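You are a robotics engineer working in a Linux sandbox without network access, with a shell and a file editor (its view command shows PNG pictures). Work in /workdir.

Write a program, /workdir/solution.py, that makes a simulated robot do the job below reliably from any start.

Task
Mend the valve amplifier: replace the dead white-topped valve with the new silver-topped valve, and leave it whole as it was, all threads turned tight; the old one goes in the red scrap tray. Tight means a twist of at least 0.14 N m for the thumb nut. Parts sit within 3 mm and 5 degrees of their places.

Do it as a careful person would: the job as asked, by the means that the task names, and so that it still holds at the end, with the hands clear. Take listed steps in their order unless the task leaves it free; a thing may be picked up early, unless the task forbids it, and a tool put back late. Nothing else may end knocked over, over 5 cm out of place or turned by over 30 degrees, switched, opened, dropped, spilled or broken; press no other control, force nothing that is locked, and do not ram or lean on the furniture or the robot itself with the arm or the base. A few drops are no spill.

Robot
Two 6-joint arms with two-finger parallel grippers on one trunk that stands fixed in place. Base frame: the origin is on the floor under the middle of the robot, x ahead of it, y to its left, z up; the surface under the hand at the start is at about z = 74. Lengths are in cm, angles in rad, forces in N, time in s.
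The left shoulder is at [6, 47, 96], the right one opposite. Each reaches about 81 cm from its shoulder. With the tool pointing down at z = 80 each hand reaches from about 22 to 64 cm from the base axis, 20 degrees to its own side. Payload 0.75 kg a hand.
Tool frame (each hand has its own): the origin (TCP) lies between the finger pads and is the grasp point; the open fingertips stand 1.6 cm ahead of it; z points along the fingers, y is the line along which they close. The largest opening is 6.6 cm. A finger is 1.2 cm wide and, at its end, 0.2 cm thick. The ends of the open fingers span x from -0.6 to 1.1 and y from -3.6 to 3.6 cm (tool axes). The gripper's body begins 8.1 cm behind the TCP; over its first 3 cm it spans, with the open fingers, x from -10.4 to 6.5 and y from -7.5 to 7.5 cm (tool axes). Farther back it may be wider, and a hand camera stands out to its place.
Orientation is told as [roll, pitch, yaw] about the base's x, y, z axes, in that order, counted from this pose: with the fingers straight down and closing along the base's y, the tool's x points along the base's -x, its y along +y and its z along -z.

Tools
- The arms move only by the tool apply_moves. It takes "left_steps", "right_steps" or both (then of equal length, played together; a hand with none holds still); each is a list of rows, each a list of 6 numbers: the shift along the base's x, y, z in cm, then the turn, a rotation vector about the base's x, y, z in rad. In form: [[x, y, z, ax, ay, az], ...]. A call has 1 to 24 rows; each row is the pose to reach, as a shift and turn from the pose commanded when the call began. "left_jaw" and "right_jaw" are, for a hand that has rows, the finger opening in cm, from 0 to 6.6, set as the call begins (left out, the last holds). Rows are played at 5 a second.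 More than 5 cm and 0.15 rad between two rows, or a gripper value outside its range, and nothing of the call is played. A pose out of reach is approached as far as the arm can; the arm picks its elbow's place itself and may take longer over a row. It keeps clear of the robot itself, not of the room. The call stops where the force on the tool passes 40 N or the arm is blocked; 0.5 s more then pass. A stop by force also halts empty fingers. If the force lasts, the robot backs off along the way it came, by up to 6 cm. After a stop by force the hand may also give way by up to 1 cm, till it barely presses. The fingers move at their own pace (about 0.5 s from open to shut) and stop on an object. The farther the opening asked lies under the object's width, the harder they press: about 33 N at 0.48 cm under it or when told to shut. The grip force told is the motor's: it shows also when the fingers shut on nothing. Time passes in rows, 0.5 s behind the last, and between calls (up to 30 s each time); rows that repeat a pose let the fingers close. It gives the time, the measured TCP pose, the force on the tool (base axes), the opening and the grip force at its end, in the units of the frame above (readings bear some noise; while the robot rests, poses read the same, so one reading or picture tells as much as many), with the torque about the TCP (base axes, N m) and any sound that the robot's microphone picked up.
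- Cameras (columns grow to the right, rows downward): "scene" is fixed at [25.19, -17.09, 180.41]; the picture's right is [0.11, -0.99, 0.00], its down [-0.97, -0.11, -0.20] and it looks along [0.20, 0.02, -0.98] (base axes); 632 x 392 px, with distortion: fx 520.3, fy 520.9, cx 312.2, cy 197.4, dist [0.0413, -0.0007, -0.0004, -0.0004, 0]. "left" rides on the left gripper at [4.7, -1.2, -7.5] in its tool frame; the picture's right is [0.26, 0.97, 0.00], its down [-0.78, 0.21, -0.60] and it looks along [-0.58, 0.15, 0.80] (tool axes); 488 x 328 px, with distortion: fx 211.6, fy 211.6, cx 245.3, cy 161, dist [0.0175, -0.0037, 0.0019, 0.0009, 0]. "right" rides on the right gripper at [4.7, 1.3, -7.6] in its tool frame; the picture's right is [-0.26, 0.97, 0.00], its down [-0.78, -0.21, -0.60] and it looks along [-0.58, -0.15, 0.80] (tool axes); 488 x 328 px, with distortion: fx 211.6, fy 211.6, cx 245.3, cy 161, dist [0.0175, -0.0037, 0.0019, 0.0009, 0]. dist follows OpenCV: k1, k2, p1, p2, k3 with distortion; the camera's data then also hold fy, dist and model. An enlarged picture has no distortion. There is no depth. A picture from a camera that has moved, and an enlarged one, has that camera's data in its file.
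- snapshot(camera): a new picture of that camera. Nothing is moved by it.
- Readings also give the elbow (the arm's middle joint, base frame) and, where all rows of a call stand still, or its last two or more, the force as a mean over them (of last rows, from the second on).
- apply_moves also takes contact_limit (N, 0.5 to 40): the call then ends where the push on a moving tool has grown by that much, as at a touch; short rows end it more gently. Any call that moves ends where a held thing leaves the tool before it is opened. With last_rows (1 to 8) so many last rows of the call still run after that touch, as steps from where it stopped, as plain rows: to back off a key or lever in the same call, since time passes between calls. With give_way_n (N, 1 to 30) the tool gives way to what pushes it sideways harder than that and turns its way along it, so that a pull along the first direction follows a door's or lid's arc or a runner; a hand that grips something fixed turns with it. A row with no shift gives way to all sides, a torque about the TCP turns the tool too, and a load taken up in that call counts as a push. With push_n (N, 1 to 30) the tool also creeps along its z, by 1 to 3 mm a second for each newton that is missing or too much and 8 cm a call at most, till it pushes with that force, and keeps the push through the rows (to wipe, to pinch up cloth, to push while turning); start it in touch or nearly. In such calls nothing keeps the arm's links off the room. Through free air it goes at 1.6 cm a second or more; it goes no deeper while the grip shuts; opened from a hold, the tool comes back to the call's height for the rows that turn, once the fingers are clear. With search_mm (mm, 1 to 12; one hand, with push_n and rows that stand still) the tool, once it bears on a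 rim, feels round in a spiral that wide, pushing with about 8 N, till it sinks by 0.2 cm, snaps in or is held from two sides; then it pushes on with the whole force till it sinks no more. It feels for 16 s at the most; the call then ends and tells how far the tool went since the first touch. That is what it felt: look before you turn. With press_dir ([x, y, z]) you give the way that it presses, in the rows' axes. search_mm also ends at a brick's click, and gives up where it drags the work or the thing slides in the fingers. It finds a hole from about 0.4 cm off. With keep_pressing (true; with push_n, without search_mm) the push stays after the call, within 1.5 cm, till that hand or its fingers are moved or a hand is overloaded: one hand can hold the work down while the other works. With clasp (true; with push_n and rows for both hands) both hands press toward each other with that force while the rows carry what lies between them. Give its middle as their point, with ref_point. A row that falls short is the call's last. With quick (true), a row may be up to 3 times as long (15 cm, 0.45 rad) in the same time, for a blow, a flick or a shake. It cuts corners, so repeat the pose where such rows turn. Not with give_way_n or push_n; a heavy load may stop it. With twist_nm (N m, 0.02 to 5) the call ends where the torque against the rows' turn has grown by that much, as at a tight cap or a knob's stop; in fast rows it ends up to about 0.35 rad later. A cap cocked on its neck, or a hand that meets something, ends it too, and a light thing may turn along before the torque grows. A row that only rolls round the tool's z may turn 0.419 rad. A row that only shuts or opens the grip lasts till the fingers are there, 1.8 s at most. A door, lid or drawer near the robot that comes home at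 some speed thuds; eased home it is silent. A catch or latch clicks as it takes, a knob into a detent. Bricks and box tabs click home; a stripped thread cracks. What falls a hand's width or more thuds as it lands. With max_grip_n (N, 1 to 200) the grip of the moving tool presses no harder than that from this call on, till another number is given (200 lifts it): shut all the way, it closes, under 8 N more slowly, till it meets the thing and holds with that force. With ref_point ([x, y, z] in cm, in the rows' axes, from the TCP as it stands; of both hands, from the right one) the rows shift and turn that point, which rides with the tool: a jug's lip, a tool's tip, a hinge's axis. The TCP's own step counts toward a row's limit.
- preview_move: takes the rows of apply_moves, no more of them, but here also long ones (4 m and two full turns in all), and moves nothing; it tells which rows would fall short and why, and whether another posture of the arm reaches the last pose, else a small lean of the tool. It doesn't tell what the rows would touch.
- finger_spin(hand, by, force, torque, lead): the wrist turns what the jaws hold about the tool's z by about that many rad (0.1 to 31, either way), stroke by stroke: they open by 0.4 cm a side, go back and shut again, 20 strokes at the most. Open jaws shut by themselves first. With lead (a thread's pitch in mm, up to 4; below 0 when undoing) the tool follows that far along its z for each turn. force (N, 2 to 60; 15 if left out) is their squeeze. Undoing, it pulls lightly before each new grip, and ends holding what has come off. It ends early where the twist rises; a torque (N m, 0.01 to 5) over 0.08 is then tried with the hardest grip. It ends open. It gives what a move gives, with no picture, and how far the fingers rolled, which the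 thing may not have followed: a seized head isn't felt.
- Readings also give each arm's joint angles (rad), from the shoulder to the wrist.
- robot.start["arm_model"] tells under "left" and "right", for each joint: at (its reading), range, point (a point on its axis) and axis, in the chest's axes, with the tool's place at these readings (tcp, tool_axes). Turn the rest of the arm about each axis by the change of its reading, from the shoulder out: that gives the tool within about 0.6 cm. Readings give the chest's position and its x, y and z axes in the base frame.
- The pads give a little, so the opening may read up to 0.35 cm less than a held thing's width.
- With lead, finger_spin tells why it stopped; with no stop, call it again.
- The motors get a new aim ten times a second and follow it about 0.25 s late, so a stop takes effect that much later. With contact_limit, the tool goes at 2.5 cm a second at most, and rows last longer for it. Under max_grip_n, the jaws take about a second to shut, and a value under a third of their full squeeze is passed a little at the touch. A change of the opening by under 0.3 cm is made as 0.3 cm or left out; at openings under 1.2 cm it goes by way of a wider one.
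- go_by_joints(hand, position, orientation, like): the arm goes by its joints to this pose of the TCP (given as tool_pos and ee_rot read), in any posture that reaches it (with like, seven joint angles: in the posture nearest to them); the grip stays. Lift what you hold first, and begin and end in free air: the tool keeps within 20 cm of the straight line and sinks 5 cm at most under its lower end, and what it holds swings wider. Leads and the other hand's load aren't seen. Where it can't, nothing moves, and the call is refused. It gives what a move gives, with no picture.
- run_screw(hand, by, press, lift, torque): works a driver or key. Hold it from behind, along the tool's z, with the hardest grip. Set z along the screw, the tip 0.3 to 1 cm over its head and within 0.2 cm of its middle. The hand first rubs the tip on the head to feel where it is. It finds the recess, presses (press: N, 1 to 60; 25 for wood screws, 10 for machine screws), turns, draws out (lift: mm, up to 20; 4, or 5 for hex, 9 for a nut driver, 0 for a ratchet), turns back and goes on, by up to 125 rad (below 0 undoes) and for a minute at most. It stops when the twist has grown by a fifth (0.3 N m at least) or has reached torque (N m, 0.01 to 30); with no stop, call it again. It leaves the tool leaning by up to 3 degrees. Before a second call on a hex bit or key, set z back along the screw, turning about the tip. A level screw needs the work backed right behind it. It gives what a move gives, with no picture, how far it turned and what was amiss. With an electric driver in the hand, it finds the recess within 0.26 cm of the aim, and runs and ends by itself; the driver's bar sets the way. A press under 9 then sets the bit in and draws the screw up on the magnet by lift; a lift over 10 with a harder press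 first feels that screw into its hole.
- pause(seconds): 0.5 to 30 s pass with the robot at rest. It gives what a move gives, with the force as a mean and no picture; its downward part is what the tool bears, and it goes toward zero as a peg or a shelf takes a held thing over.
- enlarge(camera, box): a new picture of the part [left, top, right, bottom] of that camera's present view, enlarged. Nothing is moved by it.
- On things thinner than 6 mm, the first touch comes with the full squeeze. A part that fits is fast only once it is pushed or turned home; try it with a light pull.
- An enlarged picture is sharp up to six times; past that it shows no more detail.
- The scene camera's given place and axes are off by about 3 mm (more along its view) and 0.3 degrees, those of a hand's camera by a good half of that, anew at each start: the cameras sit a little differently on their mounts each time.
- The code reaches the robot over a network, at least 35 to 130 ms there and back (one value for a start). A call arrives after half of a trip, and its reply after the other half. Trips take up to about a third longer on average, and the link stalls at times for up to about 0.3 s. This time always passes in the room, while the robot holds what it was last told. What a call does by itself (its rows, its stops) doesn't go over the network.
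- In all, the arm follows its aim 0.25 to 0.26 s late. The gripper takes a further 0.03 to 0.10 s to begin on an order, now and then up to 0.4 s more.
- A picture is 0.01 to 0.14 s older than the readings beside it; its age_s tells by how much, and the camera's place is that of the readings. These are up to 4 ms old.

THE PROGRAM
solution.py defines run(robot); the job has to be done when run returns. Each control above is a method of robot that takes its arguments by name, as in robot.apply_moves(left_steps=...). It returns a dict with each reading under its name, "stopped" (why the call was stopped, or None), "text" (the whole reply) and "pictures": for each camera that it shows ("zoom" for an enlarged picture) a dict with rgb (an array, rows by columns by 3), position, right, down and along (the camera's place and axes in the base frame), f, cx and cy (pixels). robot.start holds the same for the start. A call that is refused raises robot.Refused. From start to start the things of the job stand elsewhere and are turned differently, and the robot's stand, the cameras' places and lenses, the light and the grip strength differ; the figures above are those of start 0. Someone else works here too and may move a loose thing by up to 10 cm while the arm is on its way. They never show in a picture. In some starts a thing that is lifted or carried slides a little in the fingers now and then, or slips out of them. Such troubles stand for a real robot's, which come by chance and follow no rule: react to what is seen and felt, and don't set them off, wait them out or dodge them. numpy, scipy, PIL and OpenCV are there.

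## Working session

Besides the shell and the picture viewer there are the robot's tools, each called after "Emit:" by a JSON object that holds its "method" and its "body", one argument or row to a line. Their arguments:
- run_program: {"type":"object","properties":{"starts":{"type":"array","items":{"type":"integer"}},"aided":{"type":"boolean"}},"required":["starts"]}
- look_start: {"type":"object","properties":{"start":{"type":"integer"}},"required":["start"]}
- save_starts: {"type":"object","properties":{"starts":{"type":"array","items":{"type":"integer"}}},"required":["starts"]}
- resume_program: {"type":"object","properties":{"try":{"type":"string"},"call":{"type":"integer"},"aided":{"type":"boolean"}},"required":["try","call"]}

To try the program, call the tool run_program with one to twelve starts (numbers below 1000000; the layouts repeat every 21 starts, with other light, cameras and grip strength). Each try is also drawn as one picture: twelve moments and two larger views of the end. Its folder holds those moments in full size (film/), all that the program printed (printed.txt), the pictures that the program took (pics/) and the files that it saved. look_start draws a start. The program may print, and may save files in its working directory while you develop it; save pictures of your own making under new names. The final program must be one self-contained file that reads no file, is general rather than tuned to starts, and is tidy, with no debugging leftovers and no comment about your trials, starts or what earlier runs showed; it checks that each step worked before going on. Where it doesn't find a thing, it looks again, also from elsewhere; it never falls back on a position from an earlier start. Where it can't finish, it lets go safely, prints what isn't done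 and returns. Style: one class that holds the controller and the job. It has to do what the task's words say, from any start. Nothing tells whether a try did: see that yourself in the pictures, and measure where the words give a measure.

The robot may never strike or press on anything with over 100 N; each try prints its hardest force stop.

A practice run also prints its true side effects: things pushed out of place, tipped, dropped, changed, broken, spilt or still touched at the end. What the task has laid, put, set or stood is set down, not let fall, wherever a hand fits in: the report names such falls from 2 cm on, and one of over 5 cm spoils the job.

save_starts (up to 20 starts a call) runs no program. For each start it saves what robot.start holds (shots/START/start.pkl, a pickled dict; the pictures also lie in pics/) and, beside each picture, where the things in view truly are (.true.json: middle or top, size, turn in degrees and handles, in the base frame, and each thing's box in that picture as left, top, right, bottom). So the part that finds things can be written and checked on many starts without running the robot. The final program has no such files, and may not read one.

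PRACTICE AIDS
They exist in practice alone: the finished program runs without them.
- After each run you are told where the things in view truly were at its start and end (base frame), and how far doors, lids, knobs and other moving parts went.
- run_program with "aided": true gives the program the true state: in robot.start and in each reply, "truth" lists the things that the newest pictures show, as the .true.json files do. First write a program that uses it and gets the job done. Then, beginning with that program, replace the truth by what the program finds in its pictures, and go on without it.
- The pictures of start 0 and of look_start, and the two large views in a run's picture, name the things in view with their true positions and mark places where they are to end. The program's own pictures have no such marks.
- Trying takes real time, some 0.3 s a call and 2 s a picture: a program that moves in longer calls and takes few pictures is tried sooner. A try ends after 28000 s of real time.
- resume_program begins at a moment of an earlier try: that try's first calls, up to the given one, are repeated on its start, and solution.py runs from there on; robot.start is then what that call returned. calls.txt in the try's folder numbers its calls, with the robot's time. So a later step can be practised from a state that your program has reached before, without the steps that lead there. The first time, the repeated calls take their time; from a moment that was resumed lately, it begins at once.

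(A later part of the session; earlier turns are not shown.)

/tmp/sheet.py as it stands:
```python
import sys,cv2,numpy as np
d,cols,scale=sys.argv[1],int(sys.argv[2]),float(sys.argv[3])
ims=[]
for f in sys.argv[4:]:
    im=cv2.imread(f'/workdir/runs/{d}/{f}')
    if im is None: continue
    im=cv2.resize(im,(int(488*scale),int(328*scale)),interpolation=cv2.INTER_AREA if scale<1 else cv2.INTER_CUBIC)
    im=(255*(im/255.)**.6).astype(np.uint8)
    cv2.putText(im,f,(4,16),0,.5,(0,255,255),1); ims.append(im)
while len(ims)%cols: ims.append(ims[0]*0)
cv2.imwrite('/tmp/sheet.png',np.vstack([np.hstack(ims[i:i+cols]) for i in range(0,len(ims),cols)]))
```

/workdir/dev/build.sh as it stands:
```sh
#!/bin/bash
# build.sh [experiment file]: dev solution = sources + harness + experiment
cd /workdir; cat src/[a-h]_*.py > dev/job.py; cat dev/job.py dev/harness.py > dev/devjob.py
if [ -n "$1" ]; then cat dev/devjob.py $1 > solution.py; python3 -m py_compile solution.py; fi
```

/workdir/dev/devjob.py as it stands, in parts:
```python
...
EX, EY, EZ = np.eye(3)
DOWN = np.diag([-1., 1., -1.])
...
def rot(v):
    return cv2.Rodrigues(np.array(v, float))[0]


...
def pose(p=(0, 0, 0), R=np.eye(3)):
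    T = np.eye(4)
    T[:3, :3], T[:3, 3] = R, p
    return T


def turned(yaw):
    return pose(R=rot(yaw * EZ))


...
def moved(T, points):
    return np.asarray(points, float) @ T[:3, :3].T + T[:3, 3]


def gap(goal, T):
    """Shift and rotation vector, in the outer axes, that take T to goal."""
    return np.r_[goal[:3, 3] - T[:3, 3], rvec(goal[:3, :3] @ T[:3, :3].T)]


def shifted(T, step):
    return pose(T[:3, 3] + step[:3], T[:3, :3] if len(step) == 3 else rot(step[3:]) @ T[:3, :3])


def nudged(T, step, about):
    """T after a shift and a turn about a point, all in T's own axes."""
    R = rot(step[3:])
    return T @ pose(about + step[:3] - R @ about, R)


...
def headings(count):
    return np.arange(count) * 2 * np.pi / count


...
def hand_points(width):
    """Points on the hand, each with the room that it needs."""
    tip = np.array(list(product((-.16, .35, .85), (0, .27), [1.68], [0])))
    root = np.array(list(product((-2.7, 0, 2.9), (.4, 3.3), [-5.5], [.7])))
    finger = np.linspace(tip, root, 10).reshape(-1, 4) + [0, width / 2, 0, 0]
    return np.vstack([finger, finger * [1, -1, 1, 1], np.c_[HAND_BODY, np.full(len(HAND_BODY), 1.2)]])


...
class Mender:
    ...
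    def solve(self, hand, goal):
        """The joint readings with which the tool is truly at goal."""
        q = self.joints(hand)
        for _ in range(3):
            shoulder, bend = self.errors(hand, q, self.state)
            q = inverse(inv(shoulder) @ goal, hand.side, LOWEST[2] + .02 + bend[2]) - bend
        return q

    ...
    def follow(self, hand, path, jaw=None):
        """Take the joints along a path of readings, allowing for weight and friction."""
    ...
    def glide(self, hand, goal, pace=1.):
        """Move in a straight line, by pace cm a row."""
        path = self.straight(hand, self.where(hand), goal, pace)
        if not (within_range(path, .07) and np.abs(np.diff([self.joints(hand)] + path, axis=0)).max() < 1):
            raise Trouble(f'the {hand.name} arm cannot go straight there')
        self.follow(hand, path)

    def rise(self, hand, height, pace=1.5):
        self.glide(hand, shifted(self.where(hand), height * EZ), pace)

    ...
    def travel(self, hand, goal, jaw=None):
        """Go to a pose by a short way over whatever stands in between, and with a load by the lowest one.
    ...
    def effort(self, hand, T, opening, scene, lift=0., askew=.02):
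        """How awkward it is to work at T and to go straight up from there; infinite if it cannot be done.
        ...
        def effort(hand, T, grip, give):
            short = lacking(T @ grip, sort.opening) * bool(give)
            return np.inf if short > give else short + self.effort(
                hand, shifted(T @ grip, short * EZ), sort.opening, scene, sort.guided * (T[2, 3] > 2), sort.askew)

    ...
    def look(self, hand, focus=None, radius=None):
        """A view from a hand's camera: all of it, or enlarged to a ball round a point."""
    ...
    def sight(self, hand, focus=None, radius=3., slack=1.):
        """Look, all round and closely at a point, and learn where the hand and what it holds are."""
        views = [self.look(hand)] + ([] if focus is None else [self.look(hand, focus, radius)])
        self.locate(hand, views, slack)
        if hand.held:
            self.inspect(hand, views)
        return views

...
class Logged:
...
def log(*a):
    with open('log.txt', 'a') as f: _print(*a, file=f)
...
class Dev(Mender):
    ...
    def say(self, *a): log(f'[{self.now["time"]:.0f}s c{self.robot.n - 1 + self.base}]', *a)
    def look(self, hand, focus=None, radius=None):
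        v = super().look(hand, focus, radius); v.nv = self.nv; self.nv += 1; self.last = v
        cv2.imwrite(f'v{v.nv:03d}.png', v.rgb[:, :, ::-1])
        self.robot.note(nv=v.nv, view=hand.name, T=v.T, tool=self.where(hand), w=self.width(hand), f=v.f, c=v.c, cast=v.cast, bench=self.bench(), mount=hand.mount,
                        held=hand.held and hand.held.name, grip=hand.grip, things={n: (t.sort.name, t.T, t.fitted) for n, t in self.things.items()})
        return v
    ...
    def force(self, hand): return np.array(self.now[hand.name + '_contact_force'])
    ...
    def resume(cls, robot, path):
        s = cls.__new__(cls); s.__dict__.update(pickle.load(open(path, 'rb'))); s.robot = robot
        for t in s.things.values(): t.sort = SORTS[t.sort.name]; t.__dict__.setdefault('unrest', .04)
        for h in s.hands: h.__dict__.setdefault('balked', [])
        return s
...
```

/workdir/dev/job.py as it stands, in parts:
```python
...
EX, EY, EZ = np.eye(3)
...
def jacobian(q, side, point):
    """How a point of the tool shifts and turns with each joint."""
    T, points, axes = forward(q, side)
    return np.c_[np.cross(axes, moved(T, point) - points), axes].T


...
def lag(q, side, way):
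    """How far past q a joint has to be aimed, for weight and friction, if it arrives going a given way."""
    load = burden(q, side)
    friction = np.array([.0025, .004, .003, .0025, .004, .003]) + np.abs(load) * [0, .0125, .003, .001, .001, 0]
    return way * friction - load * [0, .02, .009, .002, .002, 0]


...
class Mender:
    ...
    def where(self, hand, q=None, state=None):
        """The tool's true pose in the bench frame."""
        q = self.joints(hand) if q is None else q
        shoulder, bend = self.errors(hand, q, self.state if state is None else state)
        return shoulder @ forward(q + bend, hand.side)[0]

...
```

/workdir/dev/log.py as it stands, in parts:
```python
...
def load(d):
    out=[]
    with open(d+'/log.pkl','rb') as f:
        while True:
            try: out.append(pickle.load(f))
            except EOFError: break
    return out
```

View /tmp/sheet.png

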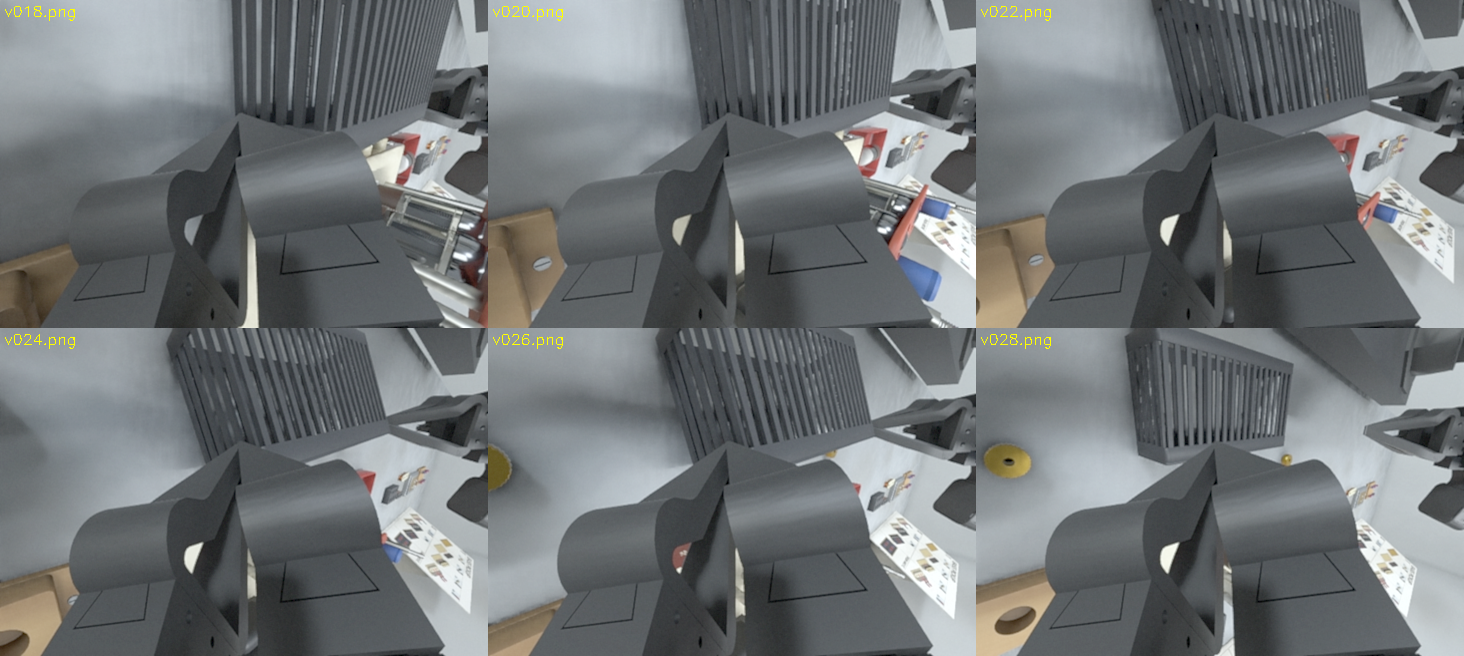

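```bash
cd /workdir && cat > /tmp/c1.py <<'E'
import sys,pickle; sys.path.insert(0,'/workdir/dev')
from job import *
np.set_printoptions(precision=3,suppress=True,linewidth=200)
f=open(f'/workdir/runs/{sys.argv[1]}/log.pkl','rb')
while True:
    try: n,name,k,r=pickle.load(f)
    except Exception: break
    if name=='note' and 'play' in k and n>int(sys.argv[2]):
        side=1 if k['play']=='right' else -1
        q=k['q']; J=jacobian(q,side,1.68*EZ); tq=(side*np.array([-.1,1,0]))@J[:3]
        d=k['c']-q-lag(q,side,k['way'])
        print(n,k['play'][0],'d',d,'arm',tq.round(0),'d/arm e-5',(1e5*d/np.where(abs(tq)>3,tq,np.nan)).round(0))
E
python3 /tmp/c1.py 079_start216 10
```

```text
11 r d [ 0.011 -0.006  0.002  0.007  0.001 -0.022] arm [ 36.  -6. -12.  14.   4.   0.] d/arm e-5 [ 30.  99. -16.  51.  39.  nan]
12 l d [ 0.    -0.003 -0.003 -0.002 -0.002  0.012] arm [ 26. -16. -31.   6.   9.  -0.] d/arm e-5 [  0.  20.   9. -35. -26.  nan]
13 r d [ 0.032 -0.001 -0.008  0.015 -0.005 -0.019] arm [ 36.  -6. -12.  14.   4.  -0.] d/arm e-5 [  88.   16.   67.  112. -138.   nan]
14 l d [ 0.003 -0.004 -0.002 -0.007  0.     0.013] arm [ 26. -16. -31.   6.   8.   0.] d/arm e-5 [  12.   25.    8. -130.    2.   nan]
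15 r d [ 0.053  0.004 -0.017  0.03  -0.017 -0.014] arm [ 36.  -6. -12.  14.   4.   0.] d/arm e-5 [ 147.  -59.  143.  216. -459.   nan]
16 l d [ 0.021 -0.007 -0.016 -0.006  0.002  0.024] arm [ 27. -16. -31.   6.   8.   0.] d/arm e-5 [  80.   45.   54. -105.   28.   nan]
18 r d [ 0.054 -0.024 -0.004  0.036  0.004 -0.02 ] arm [ 36.  -6. -12.  14.   3.  -0.] d/arm e-5 [149. 380.  34. 256. 108.  nan]
19 l d [ 0.026 -0.007  0.001  0.013  0.008  0.005] arm [ 27. -15. -30.   6.   7.   0.] d/arm e-5 [ 94.  44.  -2. 211. 112.  nan]
21 r d [ 0.064 -0.003 -0.     0.028  0.001 -0.01 ] arm [ 37.  -5. -11.  14.   3.  -0.] d/arm e-5 [174.  63.   3. 202.  42.  nan]
22 l d [ 0.038 -0.01  -0.01   0.002  0.002  0.012] arm [ 27. -14. -30.   6.   7.  -0.] d/arm e-5 [142.  70.  35.  34.  37.  nan]
24 r d [ 0.061 -0.004  0.002  0.027  0.    -0.012] arm [ 36.  -5. -11.  14.   3.  -0.] d/arm e-5 [168.  75. -18. 190.   2.  nan]
25 l d [ 0.043 -0.011 -0.009  0.016  0.009  0.   ] arm [ 27. -13. -30.   6.   6.  -0.] d/arm e-5 [163.  83.  29. 261. 147.  nan]
27 r d [ 0.061 -0.006  0.001  0.028  0.003 -0.004] arm [ 35.  -5. -12.  14.   3.   0.] d/arm e-5 [175. 129.  -8. 199.  91.  nan]
28 l d [ 0.041 -0.008 -0.011  0.02   0.006 -0.001] arm [ 26. -12. -30.   6.   5.   0.] d/arm e-5 [162.  63.  38. 326. 103.  nan]
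30 r d [ 0.062 -0.004  0.002  0.03   0.007 -0.005] arm [ 34.  -5. -12.  14.   3.   0.] d/arm e-5 [182.  85. -20. 215. 215.  nan]
31 l d [ 0.041 -0.01  -0.011  0.001  0.009  0.014] arm [ 25. -12. -30.   6.   5.   0.] d/arm e-5 [167.  84.  37.  25. 160.  nan]
33 r d [ 0.065 -0.006  0.003  0.036  0.005 -0.007] arm [ 33.  -5. -12.  14.   3.  -0.] d/arm e-5 [198. 125. -26. 259. 156.  nan]
34 l d [ 0.038 -0.007 -0.015  0.009  0.01   0.01 ] arm [ 23. -12. -31.   6.   5.  -0.] d/arm e-5 [164.  60.  48. 164. 184.  nan]
36 r d [ 0.066 -0.001 -0.005  0.029  0.007 -0.001] arm [ 31.  -5. -13.  14.   4.  -0.] d/arm e-5 [208.  21.  35. 215. 209.  nan]
37 l d [ 0.048 -0.006 -0.012  0.006  0.009  0.017] arm [ 22. -12. -32.   5.   6.   0.] d/arm e-5 [214.  55.  39. 118. 152.  nan]
39 r d [ 0.069 -0.001 -0.004  0.031  0.01  -0.006] arm [ 30.  -5. -13.  13.   4.   0.] d/arm e-5 [226.  18.  26. 233. 244.  nan]
40 l d [ 0.044 -0.005 -0.017  0.001  0.012  0.019] arm [ 21. -12. -33.   5.   7.   0.] d/arm e-5 [209.  41.  53.  26. 185.  nan]
42 r d [ 0.043 -0.006  0.001  0.024  0.001 -0.002] arm [ 30.  -5. -13.  13.   4.   0.] d/arm e-5 [145. 117. -10. 178.  26.  nan]
43 l d [ 0.012 -0.005 -0.     0.022  0.002 -0.019] arm [ 19. -12. -33.   5.   6.   0.] d/arm e-5 [ 63.  41.   1. 430.  32.  nan]
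44 r d [0.001 0.003 0.    0.003 0.    0.002] arm [ 29.  -5. -14.  14.   3.   0.] d/arm e-5 [  5. -50.  -2.  25.  11.  nan]
45 l d [ 0.001  0.001  0.004  0.005 -0.006 -0.005] arm [ 19. -11. -33.   5.   7.   0.] d/arm e-5 [  6. -12. -13.  93. -98.  nan]
46 r d [ 0.001 -0.003 -0.002 -0.005  0.001  0.009] arm [ 29.  -5. -13.  14.   4.   0.] d/arm e-5 [  2.  59.  12. -39.  23.  nan]
47 l d [ 0.002  0.002  0.004  0.01  -0.008 -0.008] arm [ 19. -11. -33.   5.   7.   0.] d/arm e-5 [  13.  -17.  -13.  194. -102.   nan]
49 r d [-0.    -0.003  0.004  0.008 -0.006 -0.004] arm [ 29.  -3. -12.  15.   2.  -0.] d/arm e-5 [ -0.  93. -37.  54.  nan  nan]
50 l d [ 0.002  0.002  0.003  0.006 -0.001 -0.007] arm [ 19.  -7. -30.   6.   2.   0.] d/arm e-5 [ 11. -35. -11.  93.  nan  nan]
```

```bash
cd /workdir && cat > /tmp/e5.py <<'E'

def run(robot):
    r = Logged(robot); m = Dev.resume(r, '/workdir/runs/074_start216/state_a.pkl')
    cage = m.things['cage']
    mid = np.array([34.3 - 45.7, -2.1, 0])
    cage.T = pose(mid + 2.8 * EZ) @ turned(.105) @ pose(R=rot(np.pi / 2 * EY)) @ pose(-4.85 * EZ)
    X, Z, FORCE, SHIFT, ROLLS = 0., 7.5, 12., 3 * EX, 1.4
    C_ = np.array([11, 3, 3, 13, 13, 0]) * 1e-5
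    scene = m.scene(without=cage)
    def cage_at(theta):
        return shifted(nudged(cage.T, np.r_[0, 0, 0, 0, -theta, 0], 2.8 * EX), SHIFT * theta / (np.pi / 2))
    def at(hand, R, theta, press):
        C = cage_at(theta); out = -hand.side * C[:3, 1]
        R = R @ rot(-hand.side * ROLLS * (theta - .8) * EZ)
        tips = hand_points(0)[:, :3] @ R.T
        tip = R @ [.35, 0, 1.68]
        return pose(moved(C, [X, -hand.side * (9 - press), Z]) - tip + out * (tip @ out - (tips @ out).min()), R)
    Rs = {}
    for hand in m.hands:
        options = []
        for lean, turn, yaw in product((.7, .8, .9), headings(8), (0,)):
            R = rot((.105 + yaw) * EZ) @ rot(hand.side * lean * EX) @ rot(turn * EZ) @ DOWN
            cost = sum(m.effort(hand, at(hand, R, theta, p), 0, scene) for theta, p in ((0, -2), (.8, 0), (1.57, -2))) + abs(lean - .8)
            options.append((cost, lean, turn, yaw, R))
        options.sort(key=lambda o: o[0]); log([np.round(o[:4], 2) for o in options[:6]])
        Rs[hand.name] = options[0][-1]
    for hand in m.hands:
        T = at(hand, Rs[hand.name], 0, -1.5)
        m.travel(hand, shifted(T, 7 * EZ), jaw=0)
        v = m.sight(hand)
        m.glide(hand, shifted(T, 1.5 * EZ)); m.glide(hand, T, .5)
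        m.sight(hand)
    def tell(label):
        m.look(m.right); t = [(t['centre'], t['yaw'], t.get('tilt')) for t in r.truth if 'cage' in t['name']]
        m.say(label, *[x for h in m.hands for x in (gap(m.where(h), at(h, Rs[h.name], theta, 0))[:3], m.force(h))], t)
    def go(theta, force):
        for hand in m.hands:
            q = m.solve(hand, at(hand, Rs[hand.name], theta, 0))
            m.follow(hand, [q + C_ * (hand.side * force * cage.T[:3, 1] @ jacobian(q, hand.side, 1.68 * EZ)[:3])])
    theta = 0
    for p in (0, .33, .66, 1): go(0, p * FORCE)
    tell('pressed')
    for theta in np.arange(1, 11) * np.pi / 20:
        go(theta, FORCE)
        tell(f'{np.degrees(theta):.0f}')
    for p in (.5, 0): go(theta, p * FORCE)
    for hand in m.hands: m.glide(hand, at(hand, Rs[hand.name], theta, -1.5), .4)
    tell('let go')
    for hand in m.hands: m.rise(hand, 5)
    tell('up')
E
bash dev/build.sh /tmp/e5.py
```

```text
(no output)
```

Emit:
{"method": "resume_program", "body": {
  "try": "074_start216",
  "call": 826,
  "aided": true
}}

```text
start 216: the program ran to its end; ended at 1191 s after 60 calls; force stops 0; side effects: none; picture: runs/080_start216/film.png
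truly, at the start (base frame, cm): valve cage middle [45.7, -5.0, 82.6], turned -90.0 degrees; silver-topped valve middle [61.4, -30.6, 75.5], turned 145.0 degrees; thumb nut middle [45.7, 2.8, 88.2], turned -90.0 degrees; thumb nut middle [45.7, -12.8, 88.2], turned -90.0 degrees; dead white-topped valve middle [45.7, -7.4, 81.1], turned -90.0 degrees; amp scrap top [46.0, 18.2, 74.4], turned -90.0 degrees; red scrap tray middle [46.0, 18.2, 75.4], turned -90.0 degrees; amplifier chassis middle [48.0, -5.0, 81.3], turned -90.0 degrees
truly, at the end (base frame, cm): valve retainer middle [45.6, -5.0, 85.1], turned -90.0 degrees; valve cage middle [27.4, -8.2, 76.8], turned -78.0 degrees; silver-topped valve middle [45.7, -2.6, 81.1], turned -90.0 degrees; silver-topped valve middle [45.7, -7.4, 81.1], turned -1.0 degrees; push-on cap middle [45.7, 0.6, 86.1], turned -92.0 degrees; push-on cap middle [45.7, -10.6, 86.3], turned -92.0 degrees; thumb nut middle [34.6, 10.9, 74.7], turned -141.0 degrees; thumb nut middle [34.0, -26.1, 74.7], turned -180.0 degrees; dead white-topped valve middle [45.8, 18.1, 75.9], turned -178.0 degrees; amp scrap top [46.0, 18.2, 74.4], turned -90.0 degrees; amplifier chassis middle [47.9, -5.0, 81.3], turned -90.0 degrees; red scrap tray middle [46.0, 18.2, 75.4], turned -90.0 degrees
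```

```bash
cd /workdir && cat $(ls -d runs/* | tail -1)/log.txt | cut -c1-260
```

```text
[array([0.29, 0.8 , 5.5 , 0.  ]), array([0.33, 0.7 , 5.5 , 0.  ]), array([0.39, 0.8 , 4.71, 0.  ]), array([0.39, 0.8 , 0.  , 0.  ]), array([0.41, 0.7 , 4.71, 0.  ]), array([0.42, 0.7 , 0.  , 0.  ])]
[array([0.24, 0.8 , 0.79, 0.  ]), array([0.31, 0.7 , 0.  , 0.  ]), array([0.32, 0.8 , 1.57, 0.  ]), array([0.37, 0.7 , 0.79, 0.  ]), array([0.4, 0.7, 5.5, 0. ]), array([0.41, 0.8 , 5.5 , 0.  ])]
  v14 locate r 0.38 n9 far 0.2 [ 0.01 -0.    0.  ] [ 0.   0.1 -0.1] BAD
  v15 locate r 0.00 n0 far 0.0 [0. 0. 0.] [0. 0. 0.] BAD
  v16 locate l 0.77 n75 far 1.8 [0.24 0.35 0.13] [-0.6  2.3 -0.1] 
  v17 locate l 0.58 n41 far 3.1 [-0.04 -0.69  1.03] [-1.2 -0.6 -1.3] 
[1160s c49] pressed [-0.22  0.43  0.39] [ 2.4 -8.3 -5.6] [ 0.06 -0.18  0.27] [-0.2  9.  -5. ] [([34.2, -6.6, 76.8], -82.0, 90)]
[1162s c52] 9 [-0.    0.09  0.21] [ 8.3 -6.6 -7.3] [ 0.24 -0.29  0.3 ] [ 5.3  5.4 -9.5] [([34.3, -6.9, 76.8], -82.0, 90)]
[1164s c55] 18 [-0.03  0.14  0.3 ] [ 9.1 -6.8 -8. ] [ 0.14 -0.2   0.14] [ 6.8  0.7 -8.8] [([34.2, -7.0, 77.0], -83.0, 90)]
[1166s c58] 27 [-0.14  0.21  0.23] [ 8.  -5.4 -7.8] [ 0.2  -0.06  0.07] [ 6.5  2.2 -8.9] [([34.2, -7.0, 77.4], -83.0, 90)]
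[1168s c61] 36 [-0.08  0.25  0.24] [ 8.6 -5.7 -6.5] [ 0.02 -0.12 -0.01] [ 7.9  1.1 -9.4] [([32.9, -7.3, 77.9], -83.0, 85)]
[1170s c64] 45 [-0.16  0.25  0.22] [ 8.4 -6.  -7.3] [ 0.24 -0.05  0.15] [ 6.7  2.3 -9.8] [([31.5, -7.4, 78.2], -84.0, 79)]
[1173s c67] 54 [-0.27  0.26  0.19] [ 8.2 -7.  -6.8] [ 0.24 -0.06  0.14] [ 6.3  1.6 -3.2] [([30.0, -7.6, 78.4], -85.0, 76)]
[1175s c70] 63 [-0.09  0.24  0.12] [ 8.  -5.2 -1.7] [ 0.05 -0.18  0.25] [ 5.7  0.7 -9.8] [([28.9, -7.8, 78.4], -84.0, 75)]
[1177s c73] 72 [-0.14  0.22  0.14] [ 8.6 -4.1 -6.7] [ 0.01 -0.21  0.25] [ 6.7 -0.2 -9.1] [([28.0, -8.0, 78.4], -83.0, 75)]
[1179s c76] 81 [-1.    1.34  0.45] [ 6.9  2.  -5.7] [-1.   -1.23  0.97] [ 4.8 -7.3 -6.9] [([27.4, -8.2, 76.8], -78.0, 90)]
[1181s c79] 90 [-0.92  1.31  0.6 ] [ 7.6  3.7 -6.5] [-0.85 -1.13  0.8 ] [ 0.4 -0.2  2.4] [([27.4, -8.2, 76.8], -78.0, 90)]
[1188s c86] let go [ 0.17 -1.42  0.14] [ 5.5  3.6 -6.3] [-0.06  1.38  0.29] [ 4.3 -8.1 -6.5] [([27.4, -8.2, 76.8], -78.0, 90)]
[1191s c89] up [ 0.24 -1.44  5.27] [ 0.   1.3 -6.3] [-0.07  1.37  5.48] [ 0.1 -0.6 -4.5] [([27.4, -8.2, 76.8], -78.0, 90)]
```

```bash
cd /workdir && python3 /tmp/sheet.py 080_start216 3 1 v018.png v019.png v020.png v021.png v022.png v023.png v024.png v025.png v026.png; python3 - <<'E'
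import pickle
f=open('/workdir/runs/080_start216/log.pkl','rb')
while True:
    try: n,name,k,r=pickle.load(f)
    except Exception: break
    if name=='enlarge':
        print(n,[t for t in r.get('truth',[]) if 'cage' in t['name']])
E
```

```text
2 [{'name': 'valve cage', 'centre': [34.3, -7.1, 76.8], 'size': [18.0, 5.6, 9.8], 'yaw': -84.0, 'tilt': 90, 'foot_top_z': [74.0, 79.6]}]
5 [{'name': 'valve cage', 'centre': [34.3, -7.1, 76.8], 'size': [18.0, 5.6, 9.8], 'yaw': -84.0, 'tilt': 90, 'foot_top_z': [74.0, 79.6]}]
8 [{'name': 'valve cage', 'centre': [34.3, -7.1, 76.8], 'size': [18.0, 5.6, 9.8], 'yaw': -84.0, 'tilt': 90, 'foot_top_z': [74.0, 79.6]}]
11 [{'name': 'valve cage', 'centre': [34.3, -7.1, 76.8], 'size': [18.0, 5.6, 9.8], 'yaw': -84.0, 'tilt': 90, 'foot_top_z': [74.0, 79.6]}]
20 [{'name': 'valve cage', 'centre': [34.2, -6.6, 76.8], 'size': [18.0, 5.6, 9.8], 'yaw': -82.0, 'tilt': 90, 'foot_top_z': [74.0, 79.6]}]
23 [{'name': 'valve cage', 'centre': [34.3, -6.9, 76.8], 'size': [18.0, 5.6, 9.8], 'yaw': -82.0, 'tilt': 90, 'foot_top_z': [74.0, 79.6]}]
26 [{'name': 'valve cage', 'centre': [34.2, -7.0, 77.0], 'size': [18.0, 5.6, 9.8], 'yaw': -83.0, 'tilt': 90, 'foot_top_z': [74.0, 79.9]}]
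29 [{'name': 'valve cage', 'centre': [34.2, -7.0, 77.4], 'size': [18.0, 5.6, 9.8], 'yaw': -83.0, 'tilt': 90, 'foot_top_z': [74.0, 80.8]}]
32 [{'name': 'valve cage', 'centre': [32.9, -7.3, 77.9], 'size': [18.0, 5.6, 9.8], 'yaw': -83.0, 'tilt': 85, 'foot_top_z': [74.0, 81.8]}]
35 [{'name': 'valve cage', 'centre': [31.5, -7.4, 78.2], 'size': [18.0, 5.6, 9.8], 'yaw': -84.0, 'tilt': 79, 'foot_top_z': [74.0, 82.5]}]
38 [{'name': 'valve cage', 'centre': [30.0, -7.6, 78.4], 'size': [18.0, 5.6, 9.8], 'yaw': -85.0, 'tilt': 76, 'foot_top_z': [74.0, 82.7]}]
41 [{'name': 'valve cage', 'centre': [28.9, -7.8, 78.4], 'size': [18.0, 5.6, 9.8], 'yaw': -84.0, 'tilt': 75, 'foot_top_z': [74.0, 82.8]}]
44 [{'name': 'valve cage', 'centre': [28.0, -8.0, 78.4], 'size': [18.0, 5.6, 9.8], 'yaw': -83.0, 'tilt': 75, 'foot_top_z': [74.0, 82.9]}]
47 [{'name': 'valve cage', 'centre': [27.4, -8.2, 76.8], 'size': [18.0, 5.6, 9.8], 'yaw': -78.0, 'tilt': 90, 'foot_top_z': [74.0, 79.6]}]
50 [{'name': 'valve cage', 'centre': [27.4, -8.2, 76.8], 'size': [18.0, 5.6, 9.8], 'yaw': -78.0, 'tilt': 90, 'foot_top_z': [74.0, 79.6]}]
57 [{'name': 'valve cage', 'centre': [27.4, -8.2, 76.8], 'size': [18.0, 5.6, 9.8], 'yaw': -78.0, 'tilt': 90, 'foot_top_z': [74.0, 79.6]}]
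60 [{'name': 'valve cage', 'centre': [27.4, -8.2, 76.8], 'size': [18.0, 5.6, 9.8], 'yaw': -78.0, 'tilt': 90, 'foot_top_z': [74.0, 79.6]}]
```

View /tmp/sheet.png

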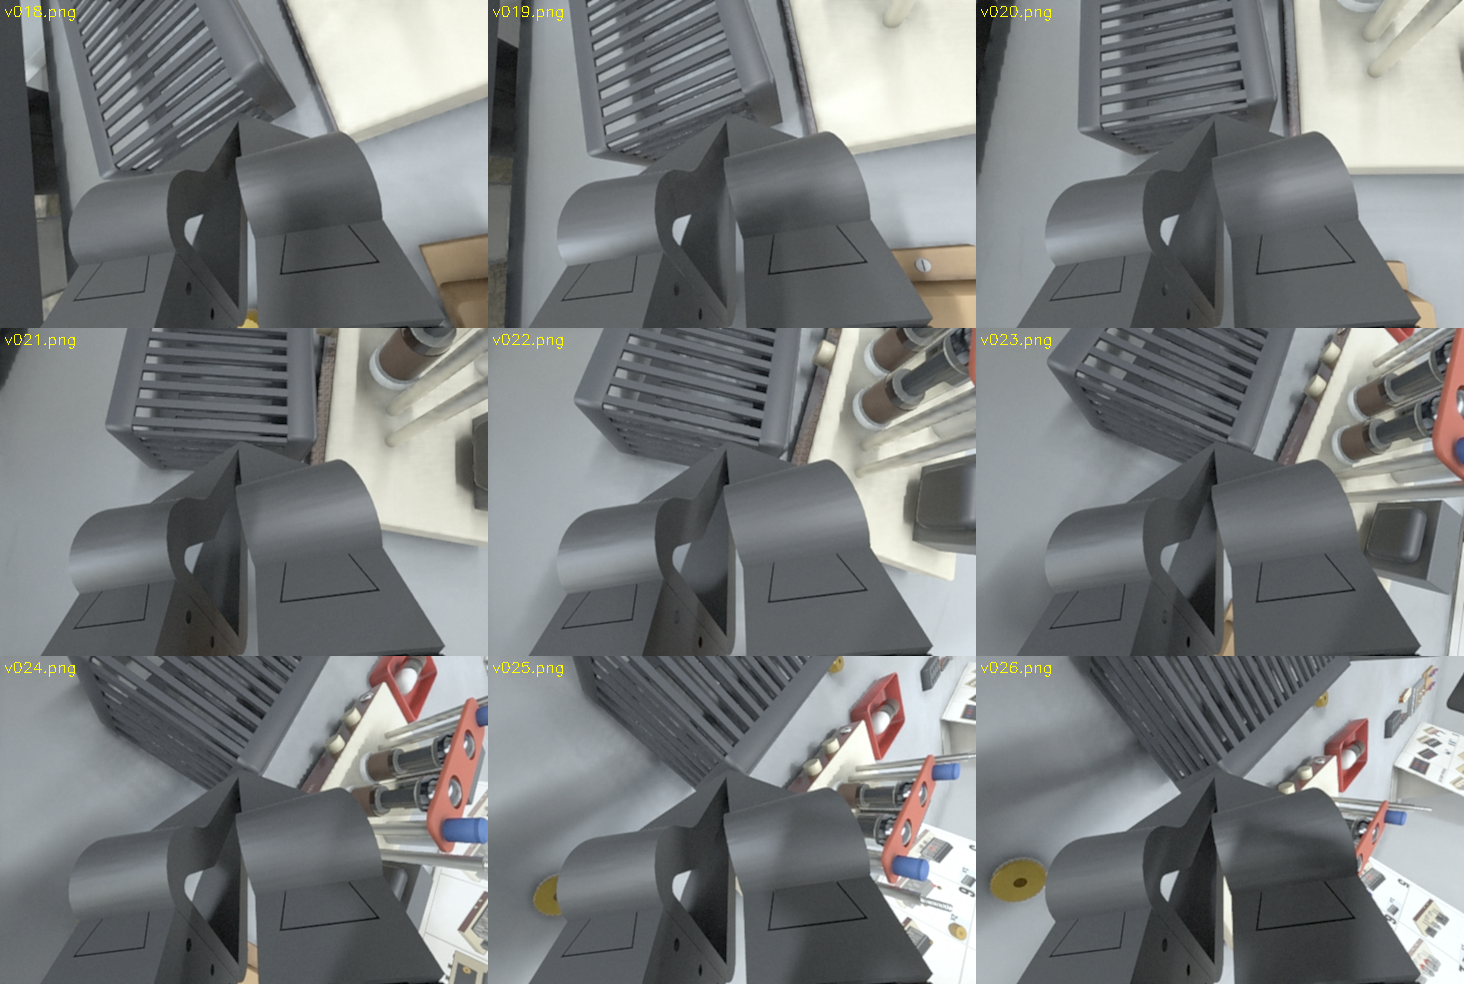

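```bash
cd /workdir && cat > /tmp/e6.py <<'E'

def run(robot):
    r = Logged(robot); m = Dev.resume(r, '/workdir/runs/074_start216/state_a.pkl')
    cage = m.things['cage']
    mid = np.array([34.3 - 45.7, -2.1, 0])
    cage.T = pose(mid + 2.8 * EZ) @ turned(.105) @ pose(R=rot(np.pi / 2 * EY)) @ pose(-4.85 * EZ)
    X, Z, FORCE, SHIFT, SWING, LEAN = 0., 8, 12., 3 * EX, 0, .75
    C_ = np.array([11, 3, 3, 13, 13, 0]) * 1e-5
    scene = m.scene(without=cage)
    def cage_at(theta):
        return shifted(nudged(cage.T, np.r_[0, 0, 0, 0, -theta, 0], 2.8 * EX), SHIFT * theta / (np.pi / 2))
    def tip(hand): return np.array([.35, -hand.side * 3.3, 1.68])
    def at(hand, theta, press):
        C = cage_at(theta)
        R = rot(.105 * EZ) @ rot(-SWING * (theta - .7) * EY) @ rot(hand.side * LEAN * EX) @ DOWN
        return pose(moved(C, [X, -hand.side * (9 - press), Z]), R) @ pose(-tip(hand))
    for hand in m.hands:
        log([m.effort(hand, at(hand, theta, p), 6.6, scene) for theta, p in ((0, -2), (.8, 0), (1.57, -2))])
    for hand in m.hands:
        T = at(hand, 0, -1.5)
        m.travel(hand, shifted(T, 7 * EZ), jaw=6.6)
        v = m.sight(hand)
        m.glide(hand, shifted(T, 1.5 * EZ)); m.glide(hand, T, .5)
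        m.sight(hand)
    def tell(label):
        m.look(m.right); t = [(t['centre'], t['yaw'], t.get('tilt'), t.get('foot_top_z')) for t in r.truth if 'cage' in t['name']]
        m.say(label, *[x for h in m.hands for x in (gap(m.where(h), at(h, theta, 0))[:3], m.force(h))], t)
    def go(theta, force):
        for hand in m.hands:
            q = m.solve(hand, at(hand, theta, 0))
            m.follow(hand, [q + C_ * (hand.side * force * cage.T[:3, 1] @ jacobian(q, hand.side, tip(hand))[:3])])
    theta = 0
    for p in (0, .33, .66, 1): go(0, p * FORCE)
    tell('pressed')
    for theta in np.arange(1, 11) * np.pi / 20:
        go(theta, FORCE)
        tell(f'{np.degrees(theta):.0f}')
    for p in (.5, 0): go(theta, p * FORCE)
    for hand in m.hands: m.glide(hand, at(hand, theta, -1.5), .4)
    tell('let go')
    for hand in m.hands: m.rise(hand, 5)
    tell('up')
E
bash dev/build.sh /tmp/e6.py
```

```text
(no output)
```

Emit:
{"method": "resume_program", "body": {
  "try": "074_start216",
  "call": 826,
  "aided": true
}}

```text
start 216: the program ran to its end; ended at 1182 s after 59 calls; force stops 0; side effects: none; picture: runs/081_start216/film.png
truly, at the start (base frame, cm): valve cage middle [45.7, -5.0, 82.6], turned -90.0 degrees; silver-topped valve middle [61.4, -30.6, 75.5], turned 145.0 degrees; thumb nut middle [45.7, 2.8, 88.2], turned -90.0 degrees; thumb nut middle [45.7, -12.8, 88.2], turned -90.0 degrees; dead white-topped valve middle [45.7, -7.4, 81.1], turned -90.0 degrees; amp scrap top [46.0, 18.2, 74.4], turned -90.0 degrees; red scrap tray middle [46.0, 18.2, 75.4], turned -90.0 degrees; amplifier chassis middle [48.0, -5.0, 81.3], turned -90.0 degrees
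truly, at the end (base frame, cm): valve retainer middle [45.6, -5.0, 85.1], turned -90.0 degrees; valve cage middle [29.2, -8.2, 78.9], turned -83.0 degrees; silver-topped valve middle [45.7, -2.6, 81.1], turned -90.0 degrees; silver-topped valve middle [45.7, -7.4, 81.1], turned -1.0 degrees; push-on cap middle [45.7, 0.6, 86.1], turned -92.0 degrees; push-on cap middle [45.7, -10.6, 86.3], turned -92.0 degrees; thumb nut middle [34.6, 10.9, 74.7], turned -141.0 degrees; thumb nut middle [34.0, -26.1, 74.7], turned -180.0 degrees; dead white-topped valve middle [45.8, 18.1, 75.9], turned -178.0 degrees; amp scrap top [46.0, 18.2, 74.4], turned -90.0 degrees; amplifier chassis middle [47.9, -5.0, 81.3], turned -90.0 degrees; red scrap tray middle [46.0, 18.2, 75.4], turned -90.0 degrees
```

```bash
cd /workdir && cat $(ls -d runs/* | tail -1)/log.txt | cut -c1-260
```

```text
[np.float64(0.06699216843435125), np.float64(0.051606905160611234), np.float64(0.06287638106681706)]
[np.float64(0.028077356547886605), np.float64(0.004332972329522205), np.float64(0.008842161435732453)]
  v14 locate r 0.73 n341 far 0.8 [0.01 0.14 0.04] [0.4 0.1 0.2] 
  v15 locate r 0.77 n227 far 1.7 [ 0.13  0.03 -0.08] [-0.1  0.3  0.1] 
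  v16 locate l 0.78 n396 far 1.5 [-0.18 -0.03  0.22] [ 0.1 -2.1  0.5] 
  v17 locate l 0.78 n297 far 0.6 [ 0.01  0.04 -0.02] [0.  0.3 0. ] 
[1155s c48] pressed [-0.1   0.17  0.16] [ 6.  -8.1 -5.9] [ 0.16  0.12 -0.03] [ 0.2 10.9 -8.5] [([34.5, -6.9, 76.9], -84.0, 89, [74.0, 79.8])]
[1157s c51] 9 [ 0.02 -0.02  0.12] [ 9.3 -5.3 -8.1] [ 0.58 -0.05  0.24] [  6.1   3.  -10.1] [([34.4, -7.1, 77.7], -85.0, 82, [74.0, 81.3])]
[1159s c54] 18 [-0.04 -0.04  0.03] [ 8.4 -5.4 -7.9] [0.39 0.01 0.06] [ 8.2 -0.9 -9.4] [([34.0, -7.2, 78.3], -84.0, 73, [74.0, 82.5])]
[1160s c57] 27 [ 0.   -0.04  0.12] [ 9.2 -4.7 -5.9] [0.33 0.04 0.03] [ 8.4  0.6 -9.5] [([33.5, -7.3, 78.8], -84.0, 65, [74.0, 83.5])]
[1162s c60] 36 [-0.03 -0.04  0.05] [ 9.8 -6.5 -6. ] [ 0.38  0.06 -0.04] [ 9.8 -0.3 -7.5] [([33.0, -7.4, 79.2], -84.0, 57, [74.0, 84.4])]
[1164s c63] 45 [-0.04 -0.    0.22] [ 9.6 -5.8 -7.1] [ 0.39  0.09 -0.03] [ 8.8  0.3 -8.3] [([32.5, -7.4, 79.5], -84.0, 48, [74.0, 85.1])]
[1166s c66] 54 [0.13 0.03 0.22] [ 9.3 -5.7 -5.5] [0.54 0.1  0.02] [ 8.3  0.4 -7.9] [([32.0, -7.5, 79.7], -84.0, 41, [74.0, 85.4])]
[1167s c69] 63 [0.15 0.03 0.23] [ 9.2 -6.  -4.8] [0.39 0.03 0.1 ] [ 9.  -1.3 -5.9] [([31.3, -7.7, 79.8], -83.0, 34, [74.0, 85.6])]
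[1169s c72] 72 [0.08 0.03 0.28] [ 8.6 -6.2 -2.5] [0.49 0.12 0.08] [ 8.7 -0.8 -7. ] [([30.6, -7.7, 79.7], -83.0, 28, [74.0, 85.5])]
[1171s c75] 81 [0.08 0.08 0.36] [ 7.5 -6.1 -3.6] [0.61 0.14 0.15] [ 7.   0.9 -5.3] [([30.0, -7.8, 79.6], -83.0, 21, [74.0, 85.2])]
[1173s c78] 90 [ 0.11 -0.05  0.34] [ 6.4 -6.7 -3.6] [0.68 0.1  0.39] [ 7.8  1.8 -4.7] [([29.5, -8.0, 79.4], -84.0, 12, [74.0, 84.7])]
[1179s c85] let go [ 0.17 -1.55  0.08] [ 5.9  5.1 -6.3] [-0.09  1.31  0.27] [ 5.1 -9.6 -4.6] [([29.2, -8.2, 78.9], -83.0, 0, [74.0, 83.8])]
[1182s c88] up [ 0.21 -1.58  5.27] [-0.8  1.  -4.9] [-0.08  1.4   5.38] [ 0.5 -2.  -5.8] [([29.2, -8.2, 78.9], -83.0, 0, [74.0, 83.8])]
```

```bash
cd /workdir && ls runs/*/state_14.pkl | tail -12; ls runs/*/state_4.pkl | tail -4; for r in $(ls runs/*/state_14.pkl | tail -6); do d=$(dirname $r); echo $d $(grep -E "CHECKPOINT (4|14)$" $d/log.txt | tr '\n' ' ') $(grep -c RECOVER $d/log.txt); done
```

```text
runs/052_start151/state_14.pkl
runs/052_start152/state_14.pkl
runs/052_start153/state_14.pkl
runs/052_start154/state_14.pkl
runs/052_start155/state_14.pkl
runs/052_start156/state_14.pkl
runs/052_start157/state_14.pkl
runs/052_start158/state_14.pkl
runs/052_start159/state_14.pkl
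runs/052_start160/state_14.pkl
runs/052_start165/state_14.pkl
runs/057_start164/state_14.pkl
runs/060_start11/state_4.pkl
runs/060_start13/state_4.pkl
runs/060_start17/state_4.pkl
runs/060_start19/state_4.pkl
runs/052_start157 [374s c243] CHECKPOINT 4 [799s c605] CHECKPOINT 14 1
runs/052_start158 [328s c189] CHECKPOINT 4 [734s c538] CHECKPOINT 14 1
runs/052_start159 [386s c248] CHECKPOINT 4 [777s c571] CHECKPOINT 14 0
runs/052_start160 [334s c209] CHECKPOINT 4 [726s c549] CHECKPOINT 14 0
runs/052_start165 [353s c215] CHECKPOINT 4 [824s c627] CHECKPOINT 14 2
runs/057_start164 [296s c177] CHECKPOINT 4 [632s c484] CHECKPOINT 14 0
```

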